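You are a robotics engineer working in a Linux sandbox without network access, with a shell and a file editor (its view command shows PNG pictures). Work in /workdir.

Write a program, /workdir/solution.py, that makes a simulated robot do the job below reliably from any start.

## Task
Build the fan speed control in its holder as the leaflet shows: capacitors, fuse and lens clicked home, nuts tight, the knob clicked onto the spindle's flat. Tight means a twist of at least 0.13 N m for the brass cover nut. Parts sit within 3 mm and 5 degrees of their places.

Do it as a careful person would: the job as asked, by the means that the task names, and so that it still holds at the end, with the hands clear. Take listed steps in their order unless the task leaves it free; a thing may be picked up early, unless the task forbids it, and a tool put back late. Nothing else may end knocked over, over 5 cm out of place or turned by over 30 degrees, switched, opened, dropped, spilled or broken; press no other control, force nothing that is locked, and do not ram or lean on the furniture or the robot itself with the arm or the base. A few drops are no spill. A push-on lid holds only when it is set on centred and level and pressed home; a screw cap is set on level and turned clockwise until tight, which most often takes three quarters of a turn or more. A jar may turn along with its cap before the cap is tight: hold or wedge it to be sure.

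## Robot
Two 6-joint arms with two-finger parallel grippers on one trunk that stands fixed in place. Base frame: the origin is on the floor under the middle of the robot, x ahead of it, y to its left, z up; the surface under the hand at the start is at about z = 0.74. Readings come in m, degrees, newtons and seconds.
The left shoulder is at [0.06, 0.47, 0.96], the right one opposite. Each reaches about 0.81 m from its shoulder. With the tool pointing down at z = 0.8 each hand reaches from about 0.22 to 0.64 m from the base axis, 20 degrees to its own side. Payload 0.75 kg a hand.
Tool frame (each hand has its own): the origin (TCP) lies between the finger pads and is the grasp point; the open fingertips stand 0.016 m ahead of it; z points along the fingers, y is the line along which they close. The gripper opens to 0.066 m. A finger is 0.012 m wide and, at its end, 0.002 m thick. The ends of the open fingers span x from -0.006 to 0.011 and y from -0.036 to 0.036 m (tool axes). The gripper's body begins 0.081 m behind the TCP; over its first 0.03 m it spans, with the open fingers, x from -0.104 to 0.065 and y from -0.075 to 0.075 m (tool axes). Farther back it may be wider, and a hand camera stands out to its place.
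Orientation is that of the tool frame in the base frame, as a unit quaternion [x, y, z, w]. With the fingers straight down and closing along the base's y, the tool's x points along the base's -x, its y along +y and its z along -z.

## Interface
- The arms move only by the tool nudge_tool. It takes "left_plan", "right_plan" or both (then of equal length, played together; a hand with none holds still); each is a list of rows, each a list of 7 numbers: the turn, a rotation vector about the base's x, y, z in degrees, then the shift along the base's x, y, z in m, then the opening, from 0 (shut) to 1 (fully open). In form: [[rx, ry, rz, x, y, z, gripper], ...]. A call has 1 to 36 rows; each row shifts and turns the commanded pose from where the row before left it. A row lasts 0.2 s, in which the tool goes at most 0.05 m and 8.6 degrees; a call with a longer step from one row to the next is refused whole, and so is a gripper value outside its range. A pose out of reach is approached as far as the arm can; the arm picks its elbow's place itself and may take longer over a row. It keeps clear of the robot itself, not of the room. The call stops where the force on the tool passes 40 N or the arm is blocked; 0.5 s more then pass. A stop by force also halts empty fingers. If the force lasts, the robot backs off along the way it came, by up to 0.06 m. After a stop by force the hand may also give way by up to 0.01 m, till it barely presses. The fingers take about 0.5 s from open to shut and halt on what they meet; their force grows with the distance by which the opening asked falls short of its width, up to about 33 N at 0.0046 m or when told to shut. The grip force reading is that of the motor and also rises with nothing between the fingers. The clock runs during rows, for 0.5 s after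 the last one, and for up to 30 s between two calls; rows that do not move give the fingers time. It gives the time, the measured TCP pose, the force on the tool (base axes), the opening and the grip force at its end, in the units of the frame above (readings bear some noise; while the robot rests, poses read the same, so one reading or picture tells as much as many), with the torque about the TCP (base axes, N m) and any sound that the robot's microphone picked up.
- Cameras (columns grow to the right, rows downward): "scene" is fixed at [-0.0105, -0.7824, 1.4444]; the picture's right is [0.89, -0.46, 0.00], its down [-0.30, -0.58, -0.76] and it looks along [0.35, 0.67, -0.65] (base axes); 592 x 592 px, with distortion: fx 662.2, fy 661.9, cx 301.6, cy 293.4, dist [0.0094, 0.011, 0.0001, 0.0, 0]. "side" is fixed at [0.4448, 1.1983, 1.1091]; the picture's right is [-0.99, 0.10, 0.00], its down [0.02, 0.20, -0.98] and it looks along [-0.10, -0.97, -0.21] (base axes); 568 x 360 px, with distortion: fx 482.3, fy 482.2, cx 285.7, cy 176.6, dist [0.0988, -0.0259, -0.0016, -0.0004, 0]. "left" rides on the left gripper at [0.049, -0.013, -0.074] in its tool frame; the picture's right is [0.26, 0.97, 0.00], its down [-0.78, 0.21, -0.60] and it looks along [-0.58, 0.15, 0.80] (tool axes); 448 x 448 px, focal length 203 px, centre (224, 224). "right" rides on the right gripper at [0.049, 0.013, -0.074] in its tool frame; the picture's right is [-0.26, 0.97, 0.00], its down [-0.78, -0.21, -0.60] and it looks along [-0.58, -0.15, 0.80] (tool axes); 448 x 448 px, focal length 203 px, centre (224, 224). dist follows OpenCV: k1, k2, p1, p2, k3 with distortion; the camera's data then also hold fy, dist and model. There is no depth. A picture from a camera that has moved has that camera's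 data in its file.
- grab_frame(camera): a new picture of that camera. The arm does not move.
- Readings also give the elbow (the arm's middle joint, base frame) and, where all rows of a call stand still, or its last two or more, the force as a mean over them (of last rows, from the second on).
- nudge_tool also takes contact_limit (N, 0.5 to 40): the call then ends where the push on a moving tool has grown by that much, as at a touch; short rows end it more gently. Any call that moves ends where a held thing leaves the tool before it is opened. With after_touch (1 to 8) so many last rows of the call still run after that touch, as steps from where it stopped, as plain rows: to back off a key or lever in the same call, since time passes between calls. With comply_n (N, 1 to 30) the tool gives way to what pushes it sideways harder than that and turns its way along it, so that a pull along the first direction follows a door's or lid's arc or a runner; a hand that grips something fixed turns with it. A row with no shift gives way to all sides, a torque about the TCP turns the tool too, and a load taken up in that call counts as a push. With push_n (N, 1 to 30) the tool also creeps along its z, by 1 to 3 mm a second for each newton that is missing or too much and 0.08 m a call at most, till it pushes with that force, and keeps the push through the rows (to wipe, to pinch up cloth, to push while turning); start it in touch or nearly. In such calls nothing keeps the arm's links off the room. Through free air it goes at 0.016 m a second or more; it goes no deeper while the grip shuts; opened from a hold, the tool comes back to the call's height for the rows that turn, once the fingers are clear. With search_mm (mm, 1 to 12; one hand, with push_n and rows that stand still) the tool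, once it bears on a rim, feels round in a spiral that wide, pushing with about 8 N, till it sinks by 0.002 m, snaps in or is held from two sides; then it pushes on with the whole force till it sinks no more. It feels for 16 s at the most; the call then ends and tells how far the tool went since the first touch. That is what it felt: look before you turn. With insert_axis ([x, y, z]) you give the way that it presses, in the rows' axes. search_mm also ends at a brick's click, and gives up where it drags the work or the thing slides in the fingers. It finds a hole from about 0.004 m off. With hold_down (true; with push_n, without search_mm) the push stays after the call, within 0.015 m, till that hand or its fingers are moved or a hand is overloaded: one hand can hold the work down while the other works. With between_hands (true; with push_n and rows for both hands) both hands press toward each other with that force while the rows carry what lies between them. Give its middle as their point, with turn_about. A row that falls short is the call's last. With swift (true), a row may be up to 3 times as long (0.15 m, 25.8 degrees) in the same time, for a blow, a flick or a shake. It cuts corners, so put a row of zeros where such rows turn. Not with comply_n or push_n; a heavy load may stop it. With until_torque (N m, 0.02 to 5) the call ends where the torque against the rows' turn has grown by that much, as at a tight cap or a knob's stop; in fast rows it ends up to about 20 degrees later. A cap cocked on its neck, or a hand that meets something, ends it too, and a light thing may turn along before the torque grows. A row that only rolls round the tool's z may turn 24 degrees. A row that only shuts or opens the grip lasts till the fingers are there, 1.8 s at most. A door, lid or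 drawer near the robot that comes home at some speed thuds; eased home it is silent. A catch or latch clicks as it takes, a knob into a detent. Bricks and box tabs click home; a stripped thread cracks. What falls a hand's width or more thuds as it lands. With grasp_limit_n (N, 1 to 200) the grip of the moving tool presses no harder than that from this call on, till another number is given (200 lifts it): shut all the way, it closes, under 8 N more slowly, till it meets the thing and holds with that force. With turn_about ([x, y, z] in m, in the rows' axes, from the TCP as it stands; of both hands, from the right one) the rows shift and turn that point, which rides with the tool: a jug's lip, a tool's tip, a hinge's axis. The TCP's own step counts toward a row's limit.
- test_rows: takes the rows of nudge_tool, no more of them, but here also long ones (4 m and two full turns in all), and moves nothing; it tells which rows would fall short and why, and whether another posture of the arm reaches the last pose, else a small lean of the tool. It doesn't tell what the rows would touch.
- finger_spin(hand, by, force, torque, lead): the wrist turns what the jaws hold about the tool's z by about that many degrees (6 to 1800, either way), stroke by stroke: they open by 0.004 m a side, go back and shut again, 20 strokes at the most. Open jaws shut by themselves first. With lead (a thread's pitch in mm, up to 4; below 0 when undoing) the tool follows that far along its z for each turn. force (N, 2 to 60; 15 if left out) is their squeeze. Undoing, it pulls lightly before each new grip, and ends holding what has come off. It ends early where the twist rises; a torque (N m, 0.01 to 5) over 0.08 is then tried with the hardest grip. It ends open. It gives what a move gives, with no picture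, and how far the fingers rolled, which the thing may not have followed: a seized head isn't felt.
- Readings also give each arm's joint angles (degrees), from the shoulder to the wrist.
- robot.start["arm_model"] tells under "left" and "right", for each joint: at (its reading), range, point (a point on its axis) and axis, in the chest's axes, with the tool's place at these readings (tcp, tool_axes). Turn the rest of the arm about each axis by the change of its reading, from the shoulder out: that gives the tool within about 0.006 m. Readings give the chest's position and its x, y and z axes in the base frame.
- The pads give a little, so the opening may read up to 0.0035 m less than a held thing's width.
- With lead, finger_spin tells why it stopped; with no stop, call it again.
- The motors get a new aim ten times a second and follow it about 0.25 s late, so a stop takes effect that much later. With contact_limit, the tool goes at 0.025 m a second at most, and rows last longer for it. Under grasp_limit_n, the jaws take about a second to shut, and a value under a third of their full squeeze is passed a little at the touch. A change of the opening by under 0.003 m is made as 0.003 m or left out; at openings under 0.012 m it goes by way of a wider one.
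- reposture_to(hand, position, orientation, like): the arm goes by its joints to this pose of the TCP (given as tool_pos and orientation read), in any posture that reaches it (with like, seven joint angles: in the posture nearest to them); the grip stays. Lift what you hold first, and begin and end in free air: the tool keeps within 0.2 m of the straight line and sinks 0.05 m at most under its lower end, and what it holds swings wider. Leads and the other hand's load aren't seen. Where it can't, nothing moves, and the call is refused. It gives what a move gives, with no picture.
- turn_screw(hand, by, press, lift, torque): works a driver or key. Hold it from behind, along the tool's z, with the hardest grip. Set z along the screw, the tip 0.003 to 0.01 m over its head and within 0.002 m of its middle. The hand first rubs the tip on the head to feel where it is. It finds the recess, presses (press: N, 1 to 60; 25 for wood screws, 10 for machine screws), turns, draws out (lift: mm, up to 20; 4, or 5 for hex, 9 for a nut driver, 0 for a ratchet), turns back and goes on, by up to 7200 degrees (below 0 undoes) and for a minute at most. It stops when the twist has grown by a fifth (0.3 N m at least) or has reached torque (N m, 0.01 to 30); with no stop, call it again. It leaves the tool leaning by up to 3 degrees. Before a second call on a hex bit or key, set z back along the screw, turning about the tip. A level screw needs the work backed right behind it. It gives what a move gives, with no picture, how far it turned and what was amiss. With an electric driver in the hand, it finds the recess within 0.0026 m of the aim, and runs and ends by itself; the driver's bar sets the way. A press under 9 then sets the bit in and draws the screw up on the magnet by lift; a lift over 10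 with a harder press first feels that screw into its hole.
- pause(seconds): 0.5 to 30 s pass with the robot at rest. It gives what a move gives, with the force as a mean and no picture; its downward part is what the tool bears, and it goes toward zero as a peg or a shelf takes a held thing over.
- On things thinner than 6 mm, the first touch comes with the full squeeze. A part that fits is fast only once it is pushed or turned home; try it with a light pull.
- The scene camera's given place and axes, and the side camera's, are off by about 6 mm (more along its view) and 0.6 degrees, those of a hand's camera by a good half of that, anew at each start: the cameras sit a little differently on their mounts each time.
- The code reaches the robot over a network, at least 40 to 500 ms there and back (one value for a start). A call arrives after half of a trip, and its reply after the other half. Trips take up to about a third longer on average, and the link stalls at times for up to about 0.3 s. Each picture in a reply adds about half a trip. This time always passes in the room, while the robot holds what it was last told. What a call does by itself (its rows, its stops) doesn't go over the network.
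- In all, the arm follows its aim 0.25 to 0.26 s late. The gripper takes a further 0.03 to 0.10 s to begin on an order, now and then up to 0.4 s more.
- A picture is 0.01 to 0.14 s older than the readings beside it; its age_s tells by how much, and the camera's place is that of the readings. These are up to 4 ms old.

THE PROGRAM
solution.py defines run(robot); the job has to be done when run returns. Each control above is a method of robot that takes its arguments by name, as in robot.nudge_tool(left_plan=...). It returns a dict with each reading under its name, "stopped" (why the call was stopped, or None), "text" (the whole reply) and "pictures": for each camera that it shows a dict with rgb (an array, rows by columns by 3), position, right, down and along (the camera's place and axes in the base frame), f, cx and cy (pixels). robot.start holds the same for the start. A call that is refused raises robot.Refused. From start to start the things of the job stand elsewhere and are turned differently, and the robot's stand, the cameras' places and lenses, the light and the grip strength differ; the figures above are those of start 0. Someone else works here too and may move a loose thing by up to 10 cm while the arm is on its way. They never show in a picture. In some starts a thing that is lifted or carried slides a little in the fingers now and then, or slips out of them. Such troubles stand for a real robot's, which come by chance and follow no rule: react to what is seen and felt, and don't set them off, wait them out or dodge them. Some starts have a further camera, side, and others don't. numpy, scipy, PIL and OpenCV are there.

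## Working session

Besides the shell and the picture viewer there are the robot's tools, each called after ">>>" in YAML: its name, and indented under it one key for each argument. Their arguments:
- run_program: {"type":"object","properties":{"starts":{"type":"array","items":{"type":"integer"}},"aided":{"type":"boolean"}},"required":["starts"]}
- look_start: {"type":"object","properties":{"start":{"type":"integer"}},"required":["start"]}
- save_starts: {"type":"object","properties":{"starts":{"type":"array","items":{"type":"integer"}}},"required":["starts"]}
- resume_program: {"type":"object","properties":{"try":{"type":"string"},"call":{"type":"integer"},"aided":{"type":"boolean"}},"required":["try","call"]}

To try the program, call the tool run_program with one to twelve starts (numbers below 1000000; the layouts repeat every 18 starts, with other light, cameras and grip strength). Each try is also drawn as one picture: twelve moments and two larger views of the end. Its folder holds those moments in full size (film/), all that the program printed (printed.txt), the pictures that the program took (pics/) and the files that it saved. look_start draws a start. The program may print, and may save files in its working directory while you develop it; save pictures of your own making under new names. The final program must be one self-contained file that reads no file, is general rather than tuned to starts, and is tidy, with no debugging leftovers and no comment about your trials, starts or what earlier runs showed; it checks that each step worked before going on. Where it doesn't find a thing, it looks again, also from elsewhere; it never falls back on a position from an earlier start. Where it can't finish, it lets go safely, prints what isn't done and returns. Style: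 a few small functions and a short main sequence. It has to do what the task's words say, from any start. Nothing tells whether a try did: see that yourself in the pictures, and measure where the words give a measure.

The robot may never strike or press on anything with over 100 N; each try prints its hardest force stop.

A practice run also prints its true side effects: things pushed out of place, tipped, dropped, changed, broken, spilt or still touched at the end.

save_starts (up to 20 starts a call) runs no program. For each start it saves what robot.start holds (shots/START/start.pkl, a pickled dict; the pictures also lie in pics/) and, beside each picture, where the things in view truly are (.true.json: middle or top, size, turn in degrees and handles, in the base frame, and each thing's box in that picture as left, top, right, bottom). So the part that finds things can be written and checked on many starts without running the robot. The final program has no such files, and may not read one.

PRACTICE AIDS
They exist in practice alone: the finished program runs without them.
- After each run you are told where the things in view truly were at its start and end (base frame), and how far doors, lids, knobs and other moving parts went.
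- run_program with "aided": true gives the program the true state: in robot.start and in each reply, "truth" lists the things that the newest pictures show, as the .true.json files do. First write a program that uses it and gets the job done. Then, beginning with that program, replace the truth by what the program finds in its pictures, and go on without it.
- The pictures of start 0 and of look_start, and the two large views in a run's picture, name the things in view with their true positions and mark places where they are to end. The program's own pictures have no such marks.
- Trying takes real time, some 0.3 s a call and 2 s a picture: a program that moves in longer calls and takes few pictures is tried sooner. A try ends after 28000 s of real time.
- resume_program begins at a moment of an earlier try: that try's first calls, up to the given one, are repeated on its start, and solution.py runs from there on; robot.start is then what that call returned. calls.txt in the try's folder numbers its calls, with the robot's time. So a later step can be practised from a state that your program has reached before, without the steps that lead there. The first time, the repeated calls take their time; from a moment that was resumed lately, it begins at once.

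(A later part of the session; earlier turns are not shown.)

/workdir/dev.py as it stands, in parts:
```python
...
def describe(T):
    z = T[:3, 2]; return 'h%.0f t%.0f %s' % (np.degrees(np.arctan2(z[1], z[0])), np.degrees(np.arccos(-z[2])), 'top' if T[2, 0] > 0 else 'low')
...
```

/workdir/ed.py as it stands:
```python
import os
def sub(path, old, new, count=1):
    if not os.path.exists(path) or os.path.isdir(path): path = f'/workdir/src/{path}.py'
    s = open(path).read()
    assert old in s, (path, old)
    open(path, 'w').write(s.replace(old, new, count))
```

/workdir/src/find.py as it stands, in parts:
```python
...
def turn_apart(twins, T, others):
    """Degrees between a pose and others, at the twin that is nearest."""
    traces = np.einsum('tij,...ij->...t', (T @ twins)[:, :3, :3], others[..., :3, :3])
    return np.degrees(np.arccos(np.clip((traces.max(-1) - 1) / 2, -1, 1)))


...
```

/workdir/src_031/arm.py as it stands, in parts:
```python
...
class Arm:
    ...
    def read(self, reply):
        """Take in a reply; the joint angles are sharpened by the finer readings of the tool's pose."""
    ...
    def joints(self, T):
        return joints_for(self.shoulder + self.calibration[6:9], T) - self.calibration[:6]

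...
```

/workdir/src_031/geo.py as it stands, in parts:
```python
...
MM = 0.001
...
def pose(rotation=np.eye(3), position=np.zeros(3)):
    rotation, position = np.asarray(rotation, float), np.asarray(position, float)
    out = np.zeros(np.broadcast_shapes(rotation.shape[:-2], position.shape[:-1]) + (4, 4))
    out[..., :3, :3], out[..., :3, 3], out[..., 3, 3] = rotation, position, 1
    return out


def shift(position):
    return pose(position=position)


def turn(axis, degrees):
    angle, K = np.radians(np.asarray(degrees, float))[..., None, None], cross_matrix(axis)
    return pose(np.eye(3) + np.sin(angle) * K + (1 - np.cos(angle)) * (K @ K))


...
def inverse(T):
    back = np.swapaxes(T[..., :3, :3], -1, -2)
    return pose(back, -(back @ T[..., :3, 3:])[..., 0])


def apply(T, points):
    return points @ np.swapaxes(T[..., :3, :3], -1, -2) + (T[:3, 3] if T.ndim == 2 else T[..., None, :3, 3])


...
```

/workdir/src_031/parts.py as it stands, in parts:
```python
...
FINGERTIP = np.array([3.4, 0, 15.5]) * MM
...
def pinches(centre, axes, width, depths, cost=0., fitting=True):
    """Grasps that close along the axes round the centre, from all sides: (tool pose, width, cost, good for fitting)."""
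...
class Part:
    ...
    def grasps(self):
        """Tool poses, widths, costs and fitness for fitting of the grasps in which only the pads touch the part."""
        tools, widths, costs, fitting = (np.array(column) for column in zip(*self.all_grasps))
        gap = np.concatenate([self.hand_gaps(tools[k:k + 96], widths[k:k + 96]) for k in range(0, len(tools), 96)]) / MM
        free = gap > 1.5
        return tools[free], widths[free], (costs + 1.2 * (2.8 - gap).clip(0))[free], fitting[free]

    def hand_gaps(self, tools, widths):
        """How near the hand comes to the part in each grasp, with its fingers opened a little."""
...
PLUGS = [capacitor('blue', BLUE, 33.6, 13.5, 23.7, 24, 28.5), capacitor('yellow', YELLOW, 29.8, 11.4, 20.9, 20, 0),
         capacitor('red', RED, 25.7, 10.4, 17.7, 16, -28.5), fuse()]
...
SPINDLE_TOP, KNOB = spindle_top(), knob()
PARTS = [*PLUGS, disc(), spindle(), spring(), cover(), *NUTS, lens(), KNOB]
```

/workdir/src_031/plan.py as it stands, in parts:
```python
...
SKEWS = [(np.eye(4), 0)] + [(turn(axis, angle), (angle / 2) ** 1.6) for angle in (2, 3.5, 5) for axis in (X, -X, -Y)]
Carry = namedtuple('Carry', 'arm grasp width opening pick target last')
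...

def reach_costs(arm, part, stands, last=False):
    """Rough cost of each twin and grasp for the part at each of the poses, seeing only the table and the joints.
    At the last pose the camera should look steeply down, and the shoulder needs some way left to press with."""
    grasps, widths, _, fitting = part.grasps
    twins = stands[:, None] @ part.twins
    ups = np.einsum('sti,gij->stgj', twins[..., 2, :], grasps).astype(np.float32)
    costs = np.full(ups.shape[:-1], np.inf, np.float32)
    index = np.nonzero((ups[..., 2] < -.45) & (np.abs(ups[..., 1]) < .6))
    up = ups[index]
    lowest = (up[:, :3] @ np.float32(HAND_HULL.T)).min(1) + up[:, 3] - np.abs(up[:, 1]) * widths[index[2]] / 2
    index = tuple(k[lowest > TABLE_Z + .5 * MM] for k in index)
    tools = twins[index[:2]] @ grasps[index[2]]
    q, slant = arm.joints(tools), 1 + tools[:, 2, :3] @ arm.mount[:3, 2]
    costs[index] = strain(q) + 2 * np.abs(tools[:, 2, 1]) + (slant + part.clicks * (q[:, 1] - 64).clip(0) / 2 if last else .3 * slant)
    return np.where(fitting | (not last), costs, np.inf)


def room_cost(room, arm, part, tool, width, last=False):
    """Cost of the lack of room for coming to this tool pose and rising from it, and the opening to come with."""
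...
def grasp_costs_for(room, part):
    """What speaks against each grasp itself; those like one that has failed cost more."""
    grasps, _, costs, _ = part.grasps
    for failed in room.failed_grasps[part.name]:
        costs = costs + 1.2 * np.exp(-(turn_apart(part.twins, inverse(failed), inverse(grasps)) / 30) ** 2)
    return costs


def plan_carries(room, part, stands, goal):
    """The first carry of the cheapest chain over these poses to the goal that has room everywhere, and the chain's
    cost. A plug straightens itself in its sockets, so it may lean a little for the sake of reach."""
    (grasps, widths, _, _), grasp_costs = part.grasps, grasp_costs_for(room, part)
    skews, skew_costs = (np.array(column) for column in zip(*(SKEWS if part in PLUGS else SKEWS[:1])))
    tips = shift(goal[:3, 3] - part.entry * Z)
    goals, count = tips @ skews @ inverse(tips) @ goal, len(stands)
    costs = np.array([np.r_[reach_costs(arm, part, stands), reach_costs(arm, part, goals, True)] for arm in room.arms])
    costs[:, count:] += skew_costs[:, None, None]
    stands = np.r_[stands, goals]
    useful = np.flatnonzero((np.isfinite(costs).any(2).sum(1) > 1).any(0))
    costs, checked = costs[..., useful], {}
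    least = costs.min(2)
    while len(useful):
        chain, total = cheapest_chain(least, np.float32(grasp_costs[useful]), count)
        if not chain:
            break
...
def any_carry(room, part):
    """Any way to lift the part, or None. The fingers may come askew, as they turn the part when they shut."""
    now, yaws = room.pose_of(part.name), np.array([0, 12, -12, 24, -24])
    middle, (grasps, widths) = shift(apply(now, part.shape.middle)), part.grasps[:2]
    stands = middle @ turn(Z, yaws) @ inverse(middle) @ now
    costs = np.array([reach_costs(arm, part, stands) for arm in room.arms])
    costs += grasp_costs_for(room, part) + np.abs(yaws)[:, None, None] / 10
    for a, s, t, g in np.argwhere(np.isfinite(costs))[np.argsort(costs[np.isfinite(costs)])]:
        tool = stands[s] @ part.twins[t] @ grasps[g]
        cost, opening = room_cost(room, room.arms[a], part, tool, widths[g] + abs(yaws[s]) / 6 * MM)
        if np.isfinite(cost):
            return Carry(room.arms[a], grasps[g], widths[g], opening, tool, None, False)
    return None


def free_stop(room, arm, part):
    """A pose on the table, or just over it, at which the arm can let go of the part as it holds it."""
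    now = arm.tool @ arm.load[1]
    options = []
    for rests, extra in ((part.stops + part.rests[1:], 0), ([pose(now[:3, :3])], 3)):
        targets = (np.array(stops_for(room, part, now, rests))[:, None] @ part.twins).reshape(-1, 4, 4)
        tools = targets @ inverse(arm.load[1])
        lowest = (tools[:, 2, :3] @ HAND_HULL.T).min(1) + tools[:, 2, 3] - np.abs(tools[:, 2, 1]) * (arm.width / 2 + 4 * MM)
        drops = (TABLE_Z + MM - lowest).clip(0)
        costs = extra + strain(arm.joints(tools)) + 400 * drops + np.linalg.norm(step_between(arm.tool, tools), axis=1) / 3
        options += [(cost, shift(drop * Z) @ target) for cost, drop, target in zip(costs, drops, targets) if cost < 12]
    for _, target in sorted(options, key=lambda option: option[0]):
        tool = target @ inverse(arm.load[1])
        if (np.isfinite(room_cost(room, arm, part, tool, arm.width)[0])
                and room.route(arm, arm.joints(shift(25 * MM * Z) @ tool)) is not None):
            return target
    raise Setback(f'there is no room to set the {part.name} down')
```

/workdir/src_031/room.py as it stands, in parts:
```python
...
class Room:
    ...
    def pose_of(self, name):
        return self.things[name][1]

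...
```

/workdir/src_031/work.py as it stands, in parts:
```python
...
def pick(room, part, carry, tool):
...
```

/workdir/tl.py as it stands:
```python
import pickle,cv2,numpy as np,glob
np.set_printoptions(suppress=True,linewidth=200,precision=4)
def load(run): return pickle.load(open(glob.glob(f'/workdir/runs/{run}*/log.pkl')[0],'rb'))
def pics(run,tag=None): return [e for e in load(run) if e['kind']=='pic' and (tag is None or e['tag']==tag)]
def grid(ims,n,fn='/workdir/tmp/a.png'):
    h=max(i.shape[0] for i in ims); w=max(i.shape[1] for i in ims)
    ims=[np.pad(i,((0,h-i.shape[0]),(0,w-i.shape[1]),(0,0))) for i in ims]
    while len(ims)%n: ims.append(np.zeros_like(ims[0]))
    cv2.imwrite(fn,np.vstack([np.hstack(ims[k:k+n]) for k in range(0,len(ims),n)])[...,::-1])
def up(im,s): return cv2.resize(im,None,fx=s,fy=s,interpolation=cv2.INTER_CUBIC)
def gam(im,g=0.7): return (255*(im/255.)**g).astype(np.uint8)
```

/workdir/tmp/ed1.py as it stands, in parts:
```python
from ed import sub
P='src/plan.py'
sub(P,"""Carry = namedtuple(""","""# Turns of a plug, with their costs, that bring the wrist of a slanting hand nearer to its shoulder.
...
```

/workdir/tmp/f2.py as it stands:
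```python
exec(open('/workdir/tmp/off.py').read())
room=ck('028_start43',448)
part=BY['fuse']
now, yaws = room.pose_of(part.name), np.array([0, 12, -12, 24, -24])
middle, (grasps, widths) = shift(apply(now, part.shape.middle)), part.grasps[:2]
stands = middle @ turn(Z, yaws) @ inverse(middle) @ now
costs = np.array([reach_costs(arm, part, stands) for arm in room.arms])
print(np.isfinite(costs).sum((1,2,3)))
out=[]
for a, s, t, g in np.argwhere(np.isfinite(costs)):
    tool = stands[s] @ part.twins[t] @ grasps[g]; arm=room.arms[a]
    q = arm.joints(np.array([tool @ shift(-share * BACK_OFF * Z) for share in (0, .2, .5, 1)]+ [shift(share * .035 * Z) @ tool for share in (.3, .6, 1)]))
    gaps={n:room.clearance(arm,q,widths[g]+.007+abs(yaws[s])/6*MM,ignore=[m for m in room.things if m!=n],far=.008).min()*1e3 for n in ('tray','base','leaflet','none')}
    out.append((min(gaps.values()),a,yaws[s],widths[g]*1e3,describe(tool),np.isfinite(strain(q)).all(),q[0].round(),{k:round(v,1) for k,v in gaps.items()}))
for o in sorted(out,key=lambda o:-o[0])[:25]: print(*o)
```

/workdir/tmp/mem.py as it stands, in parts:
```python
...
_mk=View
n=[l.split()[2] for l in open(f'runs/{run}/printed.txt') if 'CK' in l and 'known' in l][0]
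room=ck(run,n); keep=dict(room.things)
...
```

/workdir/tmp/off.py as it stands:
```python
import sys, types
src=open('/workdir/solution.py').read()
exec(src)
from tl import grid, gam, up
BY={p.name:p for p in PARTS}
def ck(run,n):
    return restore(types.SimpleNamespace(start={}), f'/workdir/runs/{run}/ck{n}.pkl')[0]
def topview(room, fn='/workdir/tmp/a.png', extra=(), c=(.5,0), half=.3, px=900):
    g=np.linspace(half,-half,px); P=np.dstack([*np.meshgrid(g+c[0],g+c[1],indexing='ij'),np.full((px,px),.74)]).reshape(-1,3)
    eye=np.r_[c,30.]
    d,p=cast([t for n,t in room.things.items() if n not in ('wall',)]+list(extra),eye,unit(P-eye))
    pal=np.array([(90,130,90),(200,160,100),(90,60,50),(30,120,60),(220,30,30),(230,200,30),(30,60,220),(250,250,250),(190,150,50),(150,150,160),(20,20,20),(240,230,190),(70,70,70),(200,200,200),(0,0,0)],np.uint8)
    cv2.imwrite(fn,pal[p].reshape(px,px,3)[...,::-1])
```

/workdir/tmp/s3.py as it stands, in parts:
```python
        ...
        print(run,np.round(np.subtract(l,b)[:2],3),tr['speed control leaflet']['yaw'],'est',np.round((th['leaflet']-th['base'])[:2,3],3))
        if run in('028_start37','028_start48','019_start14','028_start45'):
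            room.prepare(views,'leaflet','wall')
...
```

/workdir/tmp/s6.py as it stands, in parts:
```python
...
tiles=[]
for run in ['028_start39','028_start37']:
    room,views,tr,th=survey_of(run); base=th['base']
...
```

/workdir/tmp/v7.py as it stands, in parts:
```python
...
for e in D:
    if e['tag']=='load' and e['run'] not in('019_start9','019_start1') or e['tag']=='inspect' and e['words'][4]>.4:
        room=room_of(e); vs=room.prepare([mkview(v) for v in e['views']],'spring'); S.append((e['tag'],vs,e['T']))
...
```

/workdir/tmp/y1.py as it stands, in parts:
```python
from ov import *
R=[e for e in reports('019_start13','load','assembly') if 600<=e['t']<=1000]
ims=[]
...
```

```bash
cd /workdir && cat src/kin.py src/arm.py; ./w 019_start7 | grep -n -i "fuse" | head -40
```

```text
# ---------------------------------------------------------------- arm kinematics

UPPER_ARM, FOREARM, HAND = np.array([0.0595, 0, 0.3]), 0.3, 0.1997
JOINT_AXES = (Z, Y, Y, Z, Y, Z)
JOINT_LOW = np.array([-170, -100, 22, -165, 12, -168.])
JOINT_HIGH = np.array([170, 69.3, 165, 165, 120, 168.])
JOINT_STOPS = JOINT_LOW - [4, 3, 8, 9, 9, 6], JOINT_HIGH + [4, .5, 9, 9, 5, 6]


def chain(shoulder, q):
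    """Frames of the six joints and of the tool at joint angles q (degrees)."""
    links = (shoulder, 0 * Z, UPPER_ARM, FOREARM * Z, 0 * Z, 0 * Z)
    T, frames = np.eye(4), []
    for k in range(6):
        T = T @ shift(links[k]) @ turn(JOINT_AXES[k], q[..., k])
        frames.append(T)
    return frames + [T @ shift(HAND * Z)]


def jacobian(shoulder, q):
    """Shift and turn of the tool for each radian of each joint."""
    frames = chain(shoulder, q)
    axes = np.array([F[:3, :3] @ a for F, a in zip(frames, JOINT_AXES)])
    levers = frames[6][:3, 3] - np.array([F[:3, 3] for F in frames[:6]])
    return np.c_[np.cross(axes, levers), axes].T


def joints_for(shoulder, T):
    """Joint angles (elbow up, wrist bent down) that give the tool poses T."""
    wrist = T[..., :3, 3] - HAND * T[..., :3, 2] - shoulder
    span, upper = np.linalg.norm(wrist, axis=-1), np.linalg.norm(UPPER_ARM)
    bend = np.arccos(np.clip((span ** 2 - upper ** 2 - FOREARM ** 2) / (2 * upper * FOREARM), -1, 1))
    crank = np.arctan2(UPPER_ARM[0], UPPER_ARM[2])
    lean = np.arccos(wrist[..., 2] / span) - np.arctan2(FOREARM * np.sin(bend), upper + FOREARM * np.cos(bend))
    q0, q1, q2 = np.degrees([np.arctan2(wrist[..., 1], wrist[..., 0]), lean - crank, bend + crank])
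    R = inverse(turn(Z, q0) @ turn(Y, q1 + q2)) @ T
    q3, q4, q5 = np.degrees([np.arctan2(R[..., 1, 2], R[..., 0, 2]), np.arccos(np.clip(R[..., 2, 2], -1, 1)),
                             np.arctan2(R[..., 2, 1], -R[..., 2, 0])])
    return np.stack([q0, q1, q2, q3, q4, q5], -1)


def hand_pose(position, heading=0., tilt=0., flip=0.):
    """Tool pose whose fingers point down, tilted toward the heading; flip 180 puts the camera on top."""
    return shift(position) @ turn(Z, heading) @ turn(Y, 180 - np.asarray(tilt, float)) @ turn(Z, flip)


def gravity_load(shoulder, q):
    """Torque (N m) of the arm's own weight on each joint."""
    frames, load = chain(shoulder, q), np.zeros(np.shape(q))
    for link, centre, mass in ((1, (.02, 0, .2), .8), (2, (0, 0, .17), .75), (5, (-.01, 0, .07), .9)):
        point = (frames[link] @ np.r_[centre, 1])[..., :3]
        for k in range(6 if link == 5 else link + 1):
            moment = np.cross(point - frames[k][..., :3, 3], -9.81 * mass * Z)
            load[..., k] += (moment * (frames[k][..., :3, :3] @ JOINT_AXES[k])).sum(-1)
    return load


# ---------------------------------------------------------------- one arm: readings, calibration and moves

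FULL_WIDTH = .0659
# Degrees by which a joint's command must lead it: against sag, and against friction in the way it moves.
SAG, SAG_PER_LOAD = np.array([0, -.14, 0, 0, .05, 0]), np.array([0, -.135, -.165, -.9, -.85, 0])
FRICTION, FRICTION_PER_LOAD = np.array([.26, .09, .05, .25, .2, .4]), np.array([0, .087, .12, 0, 0, 0])
USUAL_LAG = np.array([.3, .25, .35, .6, .5, .9])
COMPLIANCE = np.array([1.3, .22, .25, .6, .6, 4.])  # degrees for each N m
# Likely size of each calibration term: joint offsets, shoulder shift, camera shift and camera turn.
CALIBRATION_SPREAD = np.r_[1, 1, 1, 3.5, 3, 3, [8 * MM] * 3, [.6 * MM] * 3, [.004] * 3]


class Setback(Exception):
    """A step did not work."""


class Arm:
    def __init__(self, robot, side):
        self.robot, self.side, self.sign = robot, side, 1 if side == 'left' else -1
        self.shoulder = np.add(robot.start['arm_model'][side]['point'][1], robot.start['chest position'])
        self.calibration, self.sightings = np.zeros(15), []
        self.opening, self.load, self.table_colour, self.heard = FULL_WIDTH, None, None, ''
        self.read(robot.start)
        self.aim, self.ways = self.q, np.ones(6)
        self.mount = inverse(self.reported) @ camera_pose(robot.start['pictures'][side])

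    def read(self, reply):
        """Take in a reply; the joint angles are sharpened by the finer readings of the tool's pose."""
        get = lambda name: np.array(reply[f'{self.side}_{name}'], float)
        self.reported = pose(Rotation.from_quat(get('orientation')).as_matrix(), get('tool_pos'))
        q = get('joint angles')[[0, 1, 3, 4, 5, 6]] * [-self.sign, 1, 1, -self.sign, 1, -self.sign]
        weight = np.repeat([1 / (.06 * MM), 1 / .0008], 3)
        slope = np.radians(jacobian(self.shoulder, q)) * weight[:, None]
        miss = step_between(chain(self.shoulder, q)[6], self.reported) * weight
        self.q = q + np.linalg.solve(slope.T @ slope + np.eye(6) / .04 ** 2, slope.T @ miss)
        self.width, self.force, self.torque = float(get('gripper_width')), get('force'), get('torque')
        self.heard += reply.get('heard', '')
        self.trouble = reply['stopped'] or next((key for key in reply if 'out of reach' in key or 'leant on' in key), None)

    def frames(self, q, calibration=None):
        terms = self.calibration if calibration is None else calibration
        return chain(self.shoulder + terms[6:9], q + terms[:6])

    @property
    def tool(self):
        return self.frames(self.q)[6]

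    def camera(self, q, calibration=None):
        terms = self.calibration if calibration is None else calibration
        return self.frames(q, terms)[6] @ nudged(self.mount, terms[9:])

    def joints(self, T):
        return joints_for(self.shoulder + self.calibration[6:9], T) - self.calibration[:6]

    @property
    def clicked(self):
        """Whether something has snapped home since the last grasp."""
        return 'snap' in self.heard

    @property
    def load_swings(self):
        """Whether the load is large enough to turn in the fingers by its own weight."""
        return self.load is not None and self.load[0].radii.max() > .06

    def levelled(self, path):
        """The path with the load kept as level as the joints allow."""
        tools = self.frames(path)[6]
        ups = (tools @ self.load[1])[:, :3, 2]
        ramp = np.linspace(0, 8, len(path))[:, None]
        upright = Rotation.from_rotvec(np.cross(ups, Z) * np.minimum(ramp, ramp[::-1]).clip(0, 1)).as_matrix()
        return self.joints(pose(upright @ tools[:, :3, :3], tools[:, :3, 3])).clip(JOINT_LOW, JOINT_HIGH)

    def recalibrate(self, base, base_spread):
        """Fit the calibration to all sightings of the base; gives the base's pose, corrected within its spread."""
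        q, seen, trust = (np.array(part) for part in zip(*self.sightings))
        roots = np.swapaxes(np.linalg.cholesky(trust), 1, 2)
        placed = lambda scaled: base @ shift(np.r_[scaled[15:17], 0] * base_spread) @ turn(Z, scaled[17] * base_spread * 300)

        def misses(scaled):
            steps = step_between(placed(scaled), self.camera(q, scaled[:15] * CALIBRATION_SPREAD) @ seen)
            errors = (roots @ steps[..., None])[..., 0]
            return np.r_[(errors / (1 + (errors ** 2).sum(1, keepdims=True) / 25) ** .25).ravel(), scaled]

        best = least_squares(misses, np.r_[self.calibration / CALIBRATION_SPREAD, 0, 0, 0]).x
        self.calibration = best[:15] * CALIBRATION_SPREAD
        return placed(best)

    def look(self):
        reply = self.robot.grab_frame(camera=self.side)
        self.heard += reply.get('heard', '')
        fingers = fingers_at(self.tool, self.width, FINGER_MASKS)
        view = View(reply['pictures'][self.side], self.camera(self.q), fingers, self.table_colour)
        self.table_colour = view.table_colour
        return view

    def lead(self, q, ways):
        """How far the command must lead the joints at q while they move in the given ways."""
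        load = gravity_load(self.shoulder, q)
        return SAG + SAG_PER_LOAD * load + ways * (FRICTION + FRICTION_PER_LOAD * np.abs(load))

    def command(self, aims, **options):
        """Send the joint commands as rows of tool steps."""
        aims = cut_into_rows(self.shoulder, self.aim, cut_into_rows(self.shoulder, self.aim, np.clip(aims, *JOINT_STOPS)))
        for first in range(0, len(aims), 36):
            batch = np.array([self.aim, *aims[first:first + 36]])
            poses = chain(self.shoulder, batch)[6]
            steps = step_between(poses[:-1], poses[1:])
            rows = np.c_[np.degrees(steps[:, 3:]), steps[:, :3], np.full(len(steps), self.opening / FULL_WIDTH)]
            self.read(self.robot.nudge_tool(**{f'{self.side}_plan': rows.tolist()}, **options))
            self.aim = batch[-1]
            if self.trouble:
                self.aim = self.q
                raise Setback(f'the {self.side} arm met with trouble: {self.trouble}')

    def follow(self, path, speed=1., free=True):
        """Pass through the joint angles of the path, slowing toward its end. The robot's own idea of the commanded
        pose drifts under load, so an unusual lag of a free hand at the end is put down to that."""
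        points = np.array([self.q, *path])
        lengths = np.r_[0, np.cumsum(row_lengths(self.shoulder, points))] / speed
        count = int(lengths[-1] * 1.3 + 2)
        shares = np.sin(np.linspace(0, np.pi / 2, count + 1)[1:] * .8) / np.sin(np.pi * .4)
        rows = np.array([np.interp(shares * lengths[-1], lengths + np.arange(len(points)) * 1e-9, joint)
                         for joint in points.T]).T
        rows[-1], ways, turning_point = points[-1], [], self.q
        for q in rows:
            moved = np.abs(q - turning_point) > .04
            self.ways = np.where(moved, np.sign(q - turning_point), self.ways)
            turning_point = np.where(moved, q, turning_point)
            ways.append(self.ways)
        aims = rows + self.lead(rows, np.array(ways))
        self.command([*aims, aims[-1]])
        if free:
            lag = rows[-1] - self.q
            self.aim = self.aim - lag + lag.clip(-USUAL_LAG, USUAL_LAG)

    def line_to(self, T):
        """Joint angles along the straight way from here to the tool pose T."""
        start, step = self.tool, step_between(self.tool, T)
        count = int(max(np.linalg.norm(step[:3]) / (8 * MM), np.linalg.norm(step[3:]) / .08)) + 1
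        return self.joints(np.array([nudged(start, step * (k + 1) / count) for k in range(count)]))

    def glide(self, T, speed=.3):
        self.follow(self.line_to(T), speed)

    def slope(self, point):
        """Shift of a point of the tool, and its turn, for each radian of each joint."""
        slope = jacobian(self.shoulder, self.q + self.calibration[:6])
        slope[:3] -= cross_matrix(self.tool[:3, :3] @ point) @ slope[3:]
        return slope

    def grip(self, width, **options):
        self.opening = np.clip(width, 0, FULL_WIDTH)
        self.command([self.aim] * 3, **options)

    def pull(self, point, poses):
        """Go to the poses without slowing; gives the twist that is then felt about the vertical at the point."""
        q = self.joints(poses)
        self.ways = np.where(np.abs(q[-1] - self.q) > .04, np.sign(q[-1] - self.q), self.ways)
        self.command(q + self.lead(q, self.ways))
        return self.torque[2] + np.cross(self.tool[:3, 3] - point, self.force)[2]


class Stroke:
    """A short way straight down to a tool pose. Gone again it ends much alike, despite the joints' friction,
    so the aim can be corrected by what a point of the tool missed."""

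    LENGTH = 11 * MM

    def __init__(self, arm, T, point):
        self.arm, self.point, self.end = arm, point, shift(3.5 * MM * Z) @ T
        self.q, self.depth = arm.joints(self.end), None
        line = self.offsets([-self.LENGTH])[0]
        self.out = np.copysign(np.maximum(np.abs(line), [0, 0, 0, .7, .7, 0]), line)
        self.out[np.abs(self.out) < .25] = 0
        arm.follow([*arm.line_to(shift(self.LENGTH * Z) @ self.end)[:-1], self.q + self.out], .3)

    def offsets(self, depths):
        return self.arm.joints(shift(-np.outer(depths, Z)) @ self.end) - self.arm.joints(self.end)

    def aims(self, offsets, way):
        self.arm.ways = np.where(self.out, way * np.sign(self.out), self.arm.ways)
        return self.q + offsets + self.arm.lead(self.q, self.arm.ways)

    def go(self, depth=0., force=0.):
        """Draw back, unless already there, and come in; then on by the depth, and press with the force."""
        rows = []
        if self.depth is not None:
            rows += list(self.aims(self.offsets(np.arange(self.depth, 0, -3 * MM)), 1)) if self.depth else []
            rows += list(self.aims(np.outer([.3, .7, 1, 1], self.out), 1))
        rows += list(self.aims(np.outer([.75, .52, .33, .18, .07, 0], self.out), -1))
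        self.depth = 0.
        self.press(depth, force, rows)

    def press(self, depth, force, rows=()):
        """From where the last stroke ended go on to this depth, and bring the downward force to this one."""
        push = -COMPLIANCE * force * self.arm.slope(self.point)[2]
        if rows:
            rows = [*rows, *self.aims(self.offsets(np.linspace(0, depth, int(depth / MM) + 2)[1:]), -1)]
            rows += list(rows[-1] + np.outer([.3, .6, 1], push)) if force else []
        else:
            rows = list(np.linspace(self.arm.aim, self.aims(self.offsets([depth]), -1)[0] + push, 6)[1:])
        self.depth = depth
        self.arm.command(rows + rows[-1:] * 2)

    def miss(self, T):
        return step_between(self.arm.tool @ shift(self.point), T @ shift(self.point))

    def correct(self, step):
        """Move the aim by this step; joints that take no part in the stroke move only if they must."""
        weight = np.repeat([1 / (.15 * MM), 1 / .01], 3)
        slope, cost = np.radians(self.arm.slope(self.point)) * weight[:, None], np.where(self.out, .3, 4.)
        for _ in range(2):
            move = np.linalg.solve(slope.T @ slope + np.diag(cost ** 2), slope.T @ (step * weight))
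            stuck = (self.out == 0) & (np.abs(move) < .2)
            cost[stuck] = 1e3
        self.arm.ways = np.where((self.out == 0) & ~stuck, np.sign(move), self.arm.ways)
        self.q = self.q + move

    def reach(self, T, within, tries=5):
        """Repeat the stroke till the point ends within so many mm of where the pose T has it."""
        for k in range(tries):
            self.go()
            miss = self.miss(T)
            report('stroke', mmdeg(miss))
            near = np.linalg.norm(miss[:3] / within) < MM and np.linalg.norm(miss[3:]) < .025
            self.correct(miss * (.4 if near else .7 if k else .95))
            if near:
                break


def row_lengths(shoulder, points):
    """How many rows at full speed each step between the joint angles takes."""
    poses = chain(shoulder, points)[6]
    steps = step_between(poses[:-1], poses[1:])
    return np.max([np.linalg.norm(steps[:, :3], axis=1) / .04, np.linalg.norm(steps[:, 3:], axis=1) / .13,
                   np.abs(np.diff(points, axis=0)).max(1) / 9], axis=0)


def cut_into_rows(shoulder, start, aims):
    points = np.array([start, *aims])
    counts = (row_lengths(shoulder, points) / 1.05).astype(int) + 1
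    return np.concatenate([np.linspace(a, b, n + 1)[1:] for a, b, n in zip(points, points[1:], counts)])


def camera_pose(picture):
    left, _, right = np.linalg.svd(np.transpose([picture[axis] for axis in ('right', 'down', 'along')]))
    return pose(left @ right, picture['position'])
9: 168 find fuse [(0.68, 0.67)]
92: 878 inspect fuse 3 0.45 0.53
93: 878 aside fuse right 33.7 h-19 t55 low
94: 885 approach fuse 0.42 [ 1.33 -0.16 0.22 0. 0.01 0.1 ]
96: 904 load fuse 1 [0.23 0.27 0.39] [-1.3 0.21 -0.74 0.15 -0. 0.09]
98: 941 inspect fuse 3 0.79 0.7
99: 941 aside fuse right 33.7 h-15 t7 low
100: 956 approach fuse 0.77 [-0.15 -0.27 0.02 -0. -0. -0.2 ]
102: 972 load fuse 1 [0.31 0.42 0.42] [-0.46 0.78 -0.26 -0.17 -0. 0.67]
104: 1010 inspect fuse 3 0.68 0.82
105: 1010 carry fuse right 33.7 h4 t21 top h90 t23 top False
106: 1022 approach fuse 0.74 [ 0.18 0.21 -0.06 0. 0. -0.24]
108: 1037 load fuse 1 [0.64 0.71 0.81] [ 0.51 -0.07 0.29 -0. -0. 0.12]
113: 1085 inspect fuse 3 0.7 0.68
114: 1085 carry fuse right 33.7 h-14 t29 low h90 t38 low False
115: 1101 approach fuse 0.75 [ 0.51 -0.4 -0.09 -0.01 -0.01 0.71]
117: 1113 load fuse 1 [0.76 0.76 0.76] [-0.02 -0.22 -0.01 -0.04 0. -0.2 ]
122: 1150 inspect fuse 3 0.71 0.78
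123: 1150 carry fuse right 20.9 h-105 t8 top h75 t8 top False
124: 1162 approach fuse 0.8 [ 0.06 0.3 -0.01 -0. -0.01 -0.91]
126: 1174 load fuse 0 [0.67 0.66 0.68] [ 0. 0. 0. -0. -0. -0.]
128: 1217 inspect fuse 3 0.64 0.72
129: 1217 carry fuse left 25.6 h-14 t53 low h-90 t38 top True
130: 1232 approach fuse 0.45 [-1.97 0.81 -0.49 -0.01 -0.02 0.5 ]
132: 1253 load fuse 1 [0.23 0.58 0.55] [ 1.98 0.09 0.99 -0.01 0. -0.03]
133: 1264 load fuse 1 [0.34 0.65 0.67] [-0.74 0.1 -0.37 0.06 -0. -0.06]
134: 1276 load fuse 0 [0.66 0.67 0.69] [ 0. 0. 0. -0. -0. 0.]
151: 1332 CK 439 done fuse
```

```bash
cd /workdir && cat > tmp/e1.py <<'E'
from ed import sub
sub('parts', """    grasps += pinches((0, 0, 15.5), [Y], 7.6, (0, 2, 4)) + pinches((0, 0, 10), [Z], 20.9, (0, 2), .7, False)
""", """    grasps += pinches((0, 0, 15.5), [Y], 7.6, (0, 2, 4))
    grasps += sum((pinches((off, 0, 10), [Z], 20.9, (0, 2), .7 + abs(off) / 10, False) for off in (-6, -3, 0, 3, 6)), [])
""")
E
./py tmp/e1.py; ./mk dev.py; ./py tmp/f2.py
```

```text
2169 solution.py
[12  0]
2.3119375109672546 0 -24 20.9 h46 t28 low True [27. 60. 52. 15. 43. 17.] {'tray': np.float64(2.3), 'base': np.float64(3.2), 'leaflet': np.float64(3.2), 'none': np.float64(3.2)}
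2.3119375109672546 0 -24 20.9 h46 t28 low True [27. 60. 52. 15. 43. 17.] {'tray': np.float64(2.3), 'base': np.float64(3.2), 'leaflet': np.float64(3.2), 'none': np.float64(3.2)}
1.7246847273781896 0 -24 20.9 h60 t23 top True [  26.   65.   40.   17.   57. -164.] {'tray': np.float64(1.7), 'base': np.float64(3.8), 'leaflet': np.float64(3.8), 'none': np.float64(3.8)}
1.7246847273781896 0 -24 20.9 h60 t23 top True [  26.   65.   40.   17.   57. -164.] {'tray': np.float64(1.7), 'base': np.float64(3.8), 'leaflet': np.float64(3.8), 'none': np.float64(3.8)}
-0.9867530055344106 0 -12 20.9 h58 t28 low True [25. 63. 46. 21. 50.  1.] {'tray': np.float64(3.5), 'base': np.float64(3.5), 'leaflet': np.float64(-1.0), 'none': np.float64(3.5)}
-0.9867530055344106 0 -12 20.9 h58 t28 low True [25. 63. 46. 21. 50.  1.] {'tray': np.float64(3.5), 'base': np.float64(3.5), 'leaflet': np.float64(-1.0), 'none': np.float64(3.5)}
-6.647904377430677 0 -24 20.9 h60 t23 low True [26. 66. 38. 17. 58. 16.] {'tray': np.float64(2.1), 'base': np.float64(5.3), 'leaflet': np.float64(-6.6), 'none': np.float64(5.3)}
-6.647904377430677 0 -24 20.9 h60 t23 low True [26. 66. 38. 17. 58. 16.] {'tray': np.float64(2.1), 'base': np.float64(5.3), 'leaflet': np.float64(-6.6), 'none': np.float64(5.3)}
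-7.608362913131714 0 -24 20.9 h60 t23 low True [26. 68. 36. 17. 59. 16.] {'tray': np.float64(3.2), 'base': np.float64(3.8), 'leaflet': np.float64(-7.6), 'none': np.float64(3.8)}
-7.608362913131714 0 -24 20.9 h60 t23 low True [26. 68. 36. 17. 59. 16.] {'tray': np.float64(3.2), 'base': np.float64(3.8), 'leaflet': np.float64(-7.6), 'none': np.float64(3.8)}
-9.612202152609825 0 0 20.9 h70 t28 low True [ 24.  68.  36.  25.  59. -12.] {'tray': np.float64(3.5), 'base': np.float64(3.9), 'leaflet': np.float64(-9.6), 'none': np.float64(3.9)}
-9.612202152609825 0 0 20.9 h70 t28 low True [ 24.  68.  36.  25.  59. -12.] {'tray': np.float64(3.5), 'base': np.float64(3.9), 'leaflet': np.float64(-9.6), 'none': np.float64(3.9)}
```

```bash
cd /workdir && cat > tmp/e1.py <<'E'
from ed import sub
sub('plan', """def reach_costs(arm, part, stands, last=False):""", """def reach_costs(arm, part, stands, last=False, askew=np.eye(4)):""")
sub('plan', """    twins = stands[:, None] @ part.twins
""", """    grasps, twins = grasps @ askew, stands[:, None] @ part.twins
""")
s=open('src/plan.py').read()
a=s.index("    now, yaws = room.pose_of(part.name), np.array([0, 12"); b=s.index("def free_stop")
s=s[:a]+'''    now, (grasps, widths) = room.pose_of(part.name), part.grasps[:2]
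    angles = [pair for pair in product((0, 12, -12, 24, -24), repeat=2) if np.hypot(*pair) < 28]
    turns = [shift(FINGERTIP) @ turn(X, a) @ turn(Z, b) @ shift(-FINGERTIP) for a, b in angles]
    costs = np.array([[reach_costs(arm, part, now[None], askew=T)[0] for T in turns] for arm in room.arms])
    costs += grasp_costs_for(room, part) + np.hypot(*np.transpose(angles))[:, None, None] / 10
    for a, k, t, g in np.argwhere(np.isfinite(costs))[np.argsort(costs[np.isfinite(costs)])][:5000]:
        tool = now @ part.twins[t] @ grasps[g] @ turns[k]
        cost, opening = room_cost(room, room.arms[a], part, tool, widths[g] + np.hypot(*angles[k]) / 6 * MM)
        if np.isfinite(cost):
            return Carry(room.arms[a], grasps[g], widths[g], opening, tool, None, False)
    return None


'''+s[b:]
open('src/plan.py','w').write(s)
sub('plan','SKEWS = ','LEANS = ')
sub('plan','''    skews, skew_costs = (np.array(column) for column in zip(*(SKEWS if part in PLUGS else SKEWS[:1])))''','''    leans, lean_costs = (np.array(column) for column in zip(*(LEANS if part in PLUGS else LEANS[:1])))''')
sub('plan','tips @ skews @','tips @ leans @')
sub('plan','+= skew_costs','+= lean_costs')
E
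./py tmp/e1.py; ./mk dev.py; cat > tmp/f3.py <<'E'
exec(open('/workdir/tmp/off.py').read())
import time
part=BY['fuse']; rng=np.random.default_rng(0)
for n in (422,442,448):
  for k in range(4):
    room=ck('028_start43',n)
    for name in room.things:
        if name!='stand': room.things[name]=(room.things[name][0],shift([.005*k,0,0])@room.things[name][1])
    t=time.time(); c=any_carry(room,part)
    if c:
        now=room.pose_of('fuse'); held=c.pick@inverse(c.grasp)
        print(n,k,'%.1fs'%(time.time()-t),c.arm.side,c.width*1e3,c.opening*1e3,describe(c.pick),'skew %.0f'%turn_apart(part.twins,now,held),'gap %.1f'%(1e3*part.hand_gaps((inverse(now)@c.pick)[None],np.array([c.opening-.006]))[0]),'tip',apply(c.grasp,FINGERTIP)*1e3, c.arm.joints(c.pick).round())
    else: print(n,k,None,time.time()-t)
E
./py tmp/f3.py
```

```text
2169 solution.py
422 0 None 0.17913532257080078
422 1 None 0.07508659362792969
422 2 None 0.06605696678161621
422 3 None 0.05435681343078613
442 0 None 0.0693199634552002
442 1 None 0.06210899353027344
442 2 None 0.07083892822265625
442 3 None 0.05634903907775879
448 0 0.1s right 20.9 44.9 h70 t28 low skew 24 gap inf tip [-6.  0. 10.] [ 24.  68.  36.  25.  59. -35.]
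448 1 None 0.08098506927490234
448 2 None 0.07331204414367676
448 3 None 0.060720205307006836
```

```bash
cd /workdir && cat > tmp/e1.py <<'E'
from ed import sub
sub('plan', """def reach_costs(arm, part, stands, last=False, askew=np.eye(4)):""", """def reach_costs(arm, part, stands, last=False):""")
sub('plan', """    grasps, twins = grasps @ askew, stands[:, None] @ part.twins
""", """    twins = stands[:, None] @ part.twins
""")
s=open('src/plan.py').read()
a=s.index("    now, (grasps, widths) = room.pose_of(part.name), part.grasps[:2]"); b=s.index("def free_stop")
s=s[:a]+'''    now, (grasps, widths) = room.pose_of(part.name), part.grasps[:2]
    turns = np.array([angles for angles in product(range(-36, 37, 12), repeat=3) if np.linalg.norm(angles) < 37])
    middle, askew = shift(apply(now, part.shape.middle)), np.linalg.norm(turns, axis=1)
    stands = middle @ pose(Rotation.from_rotvec(turns, degrees=True).as_matrix()) @ inverse(middle) @ now
    costs = np.array([reach_costs(arm, part, stands) for arm in room.arms])
    costs += grasp_costs_for(room, part) + askew[:, None, None] / 8
    for a, s, t, g in np.argwhere(np.isfinite(costs))[np.argsort(costs[np.isfinite(costs)])][:5000]:
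        tool = stands[s] @ part.twins[t] @ grasps[g]
        cost, opening = room_cost(room, room.arms[a], part, tool, widths[g] + askew[s] / 6 * MM)
        if np.isfinite(cost) and part.hand_gaps(inverse(now) @ tool[None], np.array([opening - 6 * MM]))[0] > MM:
            return Carry(room.arms[a], grasps[g], widths[g], opening, tool, None, False)
    return None


'''+s[b:]
open('src/plan.py','w').write(s)
E
./py tmp/e1.py; ./mk dev.py; ./py tmp/f3.py; sed -n 1,64p src/geo.py
```

```text
2170 solution.py
422 0 0.3s right 20.9 42.89999999999999 h54 t31 low skew 12 gap inf tip [ 6.  0. 10.] [ 26.  60.  53.  24.  42. -18.]
422 1 0.1s right 20.9 42.89999999999999 h54 t31 low skew 12 gap inf tip [ 6.  0. 10.] [ 25.  62.  50.  24.  43. -18.]
422 2 0.1s right 20.9 42.89999999999999 h54 t31 low skew 12 gap inf tip [ 6.  0. 10.] [ 25.  63.  48.  24.  44. -17.]
422 3 0.1s right 20.9 42.89999999999999 h54 t31 low skew 12 gap inf tip [ 6.  0. 10.] [ 25.  64.  45.  23.  46. -17.]
442 0 0.1s right 20.9 42.89999999999999 h55 t32 low skew 12 gap inf tip [ 6.  0. 10.] [ 25.  60.  53.  25.  42. -18.]
442 1 0.1s right 20.9 42.89999999999999 h55 t32 low skew 12 gap inf tip [-6.  0. 10.] [ 25.  61.  51.  24.  43. -18.]
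442 2 0.1s right 20.9 42.89999999999999 h55 t32 low skew 12 gap inf tip [-6.  0. 10.] [ 25.  63.  48.  24.  44. -17.]
442 3 0.1s right 20.9 42.89999999999999 h55 t32 low skew 12 gap inf tip [-6.  0. 10.] [ 25.  64.  45.  23.  46. -17.]
448 0 0.1s right 20.9 42.89999999999999 h59 t27 low skew 12 gap inf tip [-3.  0. 10.] [ 25.  63.  45.  21.  51. -14.]
448 1 0.1s right 20.9 42.89999999999999 h59 t27 low skew 12 gap inf tip [ 3.  0. 10.] [ 25.  65.  42.  21.  53. -14.]
448 2 0.1s right 20.9 43.72842712474618 h49 t28 low skew 17 gap inf tip [ 6.  0. 10.] [26. 64. 45. 16. 47.  1.]
448 3 0.1s right 20.9 43.72842712474618 h49 t28 low skew 17 gap inf tip [ 6.  0. 10.] [26. 65. 42. 16. 49.  1.]
from collections import namedtuple
from contextlib import contextmanager
from functools import cached_property
from itertools import product

import numpy as np
import cv2
from scipy.optimize import least_squares
from scipy.spatial import ConvexHull
from scipy.spatial.transform import Rotation

MM = 0.001
X, Y, Z = np.eye(3)


# ---------------------------------------------------------------- poses (4 x 4, single or stacked)

def unit(v):
    return v / np.maximum(np.linalg.norm(v, axis=-1, keepdims=True), 1e-12)


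def pose(rotation=np.eye(3), position=np.zeros(3)):
    rotation, position = np.asarray(rotation, float), np.asarray(position, float)
    out = np.zeros(np.broadcast_shapes(rotation.shape[:-2], position.shape[:-1]) + (4, 4))
    out[..., :3, :3], out[..., :3, 3], out[..., 3, 3] = rotation, position, 1
    return out


def shift(position):
    return pose(position=position)


def turn(axis, degrees):
    angle, K = np.radians(np.asarray(degrees, float))[..., None, None], cross_matrix(axis)
    return pose(np.eye(3) + np.sin(angle) * K + (1 - np.cos(angle)) * (K @ K))


def turn_at(point, degrees):
    """A turn about the vertical at the point."""
    return shift(point) @ turn(Z, degrees) @ shift(-point)


def inverse(T):
    back = np.swapaxes(T[..., :3, :3], -1, -2)
    return pose(back, -(back @ T[..., :3, 3:])[..., 0])


def apply(T, points):
    return points @ np.swapaxes(T[..., :3, :3], -1, -2) + (T[:3, 3] if T.ndim == 2 else T[..., None, :3, 3])


def nudged(T, step):
    """T shifted by step[:3] and turned about its own origin by the rotation vector step[3:]."""
    return pose(Rotation.from_rotvec(step[3:]).as_matrix() @ T[:3, :3], T[:3, 3] + step[:3])


def step_between(A, B):
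    between = B[..., :3, :3] @ np.swapaxes(A[..., :3, :3], -1, -2)
    vector = Rotation.from_matrix(between.reshape(-1, 3, 3)).as_rotvec().reshape(between.shape[:-1])
    return np.concatenate([B[..., :3, 3] - A[..., :3, 3], vector], -1)


def cross_matrix(v):
    return np.array([[0, -v[2], v[1]], [v[2], 0, -v[0]], [-v[1], v[0], 0]])
```

```bash
cd /workdir && cat > tmp/e1.py <<'E'
from ed import sub
sub('plan', """    costs = np.array([reach_costs(arm, part, stands) for arm in room.arms])
    costs += grasp""", """    costs = np.array([[reach_costs(arm, part, T[None])[0] for T in stands] for arm in room.arms])
    costs += grasp""")
E
./py tmp/e1.py; ./mk dev.py; cat > tmp/f4.py <<'E'
exec(open('/workdir/tmp/off.py').read())
import time, glob, resource
def report(*a,**k): pass
for run in ['019_start2','019_start9','019_start13','019_start17','028_start39','028_start44','028_start46','028_start48']:
    cks=[l.split()[2:] for l in open(f'runs/{run}/printed.txt') if ' CK ' in l]
    room=ck(run,[c[0] for c in cks if c[1]=='known'][0]); B=room.pose_of('base')
    out=[]
    if run in('019_start2','028_start39'):
      for p in PARTS:
        if p.name in room.things:
            t=time.time(); c=any_carry(room,p); out.append('%s %.1fs %s'%(p.name[:4],time.time()-t,c and '%.0f'%turn_apart(p.twins,room.pose_of(p.name),c.pick@inverse(c.grasp))))
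    for p in PARTS[:-1]: room.things[p.name]=(p.shape,B@p.place)
    for p in (SPINDLE_TOP,KNOB):
        if p is KNOB: room.things['knob']=(KNOB.shape,B@KNOB.place)
        t=time.time(); c=any_carry(room,p); out.append('%s %.1fs %s'%(p.name[:4],time.time()-t,c and describe(c.pick)+' %.0f'%turn_apart(p.twins,room.pose_of(p.name),c.pick@inverse(c.grasp))))
    print(run,B[:2,3],out,resource.getrusage(0).ru_maxrss/1e3)
E
./py tmp/f4.py
```

```text
2170 solution.py
019_start2 [0.5063 0.0369] ['blue 0.4s 0', 'yell 0.4s 0', 'red  0.3s 0', 'fuse 0.3s 0', 'cont 0.8s 0', 'spin 0.4s 0', 'spri 1.2s 0', 'cove 0.6s 0', 'near 9.9s 17', 'far  0.8s 0', 'lens 0.7s 0', 'knob 0.6s 0', 'spin 0.1s h11 t38 top 0', 'knob 0.5s h81 t38 top 0'] 151.712
019_start9 [0.5726 0.0762] ['spin 0.2s h-10 t45 top 0', 'knob 0.5s h-70 t38 top 0'] 151.712
019_start13 [ 0.5654 -0.0137] ['spin 0.2s h11 t38 top 0', 'knob 0.5s h11 t38 top 0'] 151.712
019_start17 [ 0.5694 -0.0876] ['spin 0.2s h-1 t30 top 0', 'knob 0.4s h-1 t30 top 0'] 151.712
028_start39 [ 0.4091 -0.0684] ['blue 0.3s 0', 'yell 0.3s 0', 'red  0.2s 0', 'fuse 0.2s 0', 'cont 0.3s 0', 'spin 0.3s 0', 'spri 1.1s 0', 'cove 0.2s 0', 'near 0.6s 0', 'far  2.1s 0', 'lens 1.1s 0', 'knob 0.4s 0', 'spin 0.1s h-20 t30 top 0', 'knob 0.5s h-20 t30 top 0'] 157.848
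028_start44 [ 0.4637 -0.0766] ['spin 0.2s h-20 t30 top 0', 'knob 0.5s h100 t30 top 0'] 157.848
028_start46 [ 0.5217 -0.0774] ['spin 0.2s h-10 t38 top 0', 'knob 0.5s h-10 t38 top 0'] 157.848
028_start48 [ 0.5737 -0.0712] ['spin 0.1s h-0 t38 top 0', 'knob 0.5s h-0 t38 top 0'] 157.848
```

```bash
cd /workdir && (timeout 500 ./py tmp/t3.py 019_start7 028_start43 028_start37 | cut -c1-260)
```

```text
== 019_start7 [0.5718 0.0254]
blue cap 5.1s r w34+20 [h-72 t24 top]>[h-15 t23 top] | l w34+20 [h-15 t52 low]>[h-0 t38 top] q12=60,53 lean0.0
yellow c 22.3s r w30+20 [h97 t15 top]>[h75 t15 top] | l w21+20 [h-15 t38 top]>[h-90 t52 low] | l w11+20 [h0 t52 low]>[h-90 t38 top] q12=61,49 lean0.0
red capa 3.3s r w18+7 [h66 t7 low]>[h75 t7 low] | l w26+20 [h-15 t37 low]>[h-0 t52 top] q12=52,79 lean0.0
fuse     7.3s ASIDE fuse | r w21+22 [h57 t31 low]>[h15 t52 low] | r w34+20 [h105 t23 top]>[h-15 t23 top] | l w26+20 [h-15 t52 low]>[h-90 t38 top] q12=57,57 lean0.0
contact  0.9s r w56+10 [h33 t37 top]>[h60 t38 top] q12=60,55 lean0.0
spindle  0.3s r w6+20 [h91 t37 top]>[h15 t38 top] q12=61,48 lean0.0
cover    2.3s l w54+12 [h129 t30 top]>[h-30 t30 top] q12=63,37 lean0.0
near nut 1.8s r w18+20 [h54 t38 low]>[h15 t52 top] q12=56,61 lean0.0 | sweep l 120 h15 t30 low q2=40 | sweep l 50 h-20 t25 low q2=56
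far nut  22.6s r w24+13 [h42 t7 low]>[h75 t23 top] | l w18+20 [h-15 t37 low]>[h-15 t52 top] q12=55,62 lean0.0 | sweep l 65 h-10 t40 low q2=36 | sweep l 50 h-15 t40 low q2=39
lens     8.1s r w16+20 [h-31 t22 top]>[h90 t23 top] | l w16+20 [h-15 t30 top]>[h-15 t30 top] q12=51,61 lean0.0
knob     0.5s r w31+20 [h118 t30 top]>[h20 t30 top] q12=61,40 lean0.0
== 028_start43 [0.572  0.0252]
blue cap 4.0s r w34+20 [h-74 t23 top]>[h-15 t23 top] | l w34+20 [h-15 t52 low]>[h-0 t38 top] q12=60,53 lean0.0
yellow c 18.2s r w30+20 [h96 t15 top]>[h75 t15 top] | l w21+20 [h-15 t38 top]>[h-90 t52 low] | l w11+20 [h0 t52 low]>[h-90 t38 top] q12=61,49 lean0.0
red capa 3.3s r w18+7 [h66 t7 low]>[h75 t7 low] | l w26+20 [h-15 t37 low]>[h-0 t52 top] q12=52,78 lean0.0
fuse     6.2s ASIDE fuse | r w21+22 [h56 t30 low]>[h15 t52 low] | l w34+20 [h-75 t23 top]>[h-150 t23 top] | l w26+20 [h30 t52 low]>[h-90 t38 top] q12=57,56 lean0.0
contact  0.5s r w56+10 [h33 t37 top]>[h60 t38 top] q12=60,55 lean0.0
spindle  0.1s r w6+20 [h91 t37 top]>[h15 t38 top] q12=61,49 lean0.0
spring   0.9s l w13+20 [h-19 t30 low]>[h-45 t30 low] q12=66,34 lean0.0
cover    1.9s l w54+12 [h129 t30 top]>[h-30 t30 top] q12=64,36 lean0.0
near nut 1.7s r w18+20 [h52 t38 low]>[h15 t52 top] q12=56,61 lean0.0 | sweep l 130 h20 t35 low q2=37 | sweep l 50 h-20 t25 low q2=55
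far nut  25.0s r w24+13 [h41 t7 low]>[h75 t23 top] | l w18+20 [h-15 t37 low]>[h-15 t52 top] q12=55,62 lean0.0 | sweep l 65 h-10 t40 low q2=35 | sweep l 50 h-15 t40 low q2=39
lens     9.2s r w16+20 [h-32 t22 top]>[h90 t23 top] | l w16+20 [h-15 t30 top]>[h-15 t30 top] q12=51,60 lean0.0
knob     0.2s r w31+20 [h118 t30 top]>[h20 t30 top] q12=61,40 lean0.0
== 028_start37 [0.5628 0.0292]
blue cap 3.7s r w34+20 [h-105 t23 top]>[h90 t23 top] | l w34+20 [h-90 t52 low]>[h0 t38 top] q12=58,56 lean0.0
yellow c 12.7s l w21+20 [h-124 t30 top]>[h-90 t60 low] | l w11+20 [h0 t52 low]>[h-90 t38 top] q12=59,53 lean0.0
red capa 3.0s r w26+20 [h171 t15 top]>[h-0 t15 top] | l w26+20 [h-0 t37 low]>[h0 t52 top] q12=51,80 lean0.0
fuse     2.1s r w34+13 [h-61 t30 top]>[h90 t30 top] | l w26+20 [h-90 t52 low]>[h-90 t38 top] q12=56,60 lean0.0
contact  0.2s l w56+10 [h55 t37 top]>[h-20 t38 top] q12=62,50 lean0.0
spindle  4.6s ASIDE cover | l w54+12 [h-5 t8 low]>[h-0 t7 low] | l w6+7 [h-2 t20 top]>[h-95 t20 top] | l w6+13 [h-5 t51 low]>[h-75 t45 top] q12=60,53 lean0.0
spring   9.8s ASIDE spring | l w16+20 [h-2 t38 low]>[h15 t37 low] | ASIDE spring | l w13+20 [h154 t0 top]>[h150 t0 top] | ASIDE spring | l w13+20 [h150 t0 top]>[h150 t0 top] | ASIDE spring | l w13+20 [h150 t0 top]>[h150 t0 top] | ASIDE spring | l w13+20 [h150 
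cover    0.1s l w54+12 [h-10 t45 top]>[h-10 t45 top] q12=60,51 lean0.0
near nut 1.8s r w18+7 [h-49 t30 low]>[h15 t60 top] q12=57,65 lean0.0 | sweep l 130 h20 t30 low q2=37 | sweep l 50 h-20 t20 low q2=50
far nut  5.9s r w18+20 [h30 t22 low]>[h105 t23 low] | l w18+20 [h-75 t30 low]>[h-75 t60 top] q12=60,57 lean0.0 | sweep l 70 h-5 t40 low q2=39 | sweep l 50 h-15 t40 low q2=44
lens     5.3s r w16+20 [h-7 t30 top]>[h15 t30 top] | l w16+20 [h0 t30 top]>[h-60 t30 top] q12=50,63 lean0.0
knob     8.3s r w31+20 [h13 t23 top]>[h85 t22 top] | r w31+20 [h-25 t38 top]>[h20 t38 top] q12=55,55 lean0.0
```

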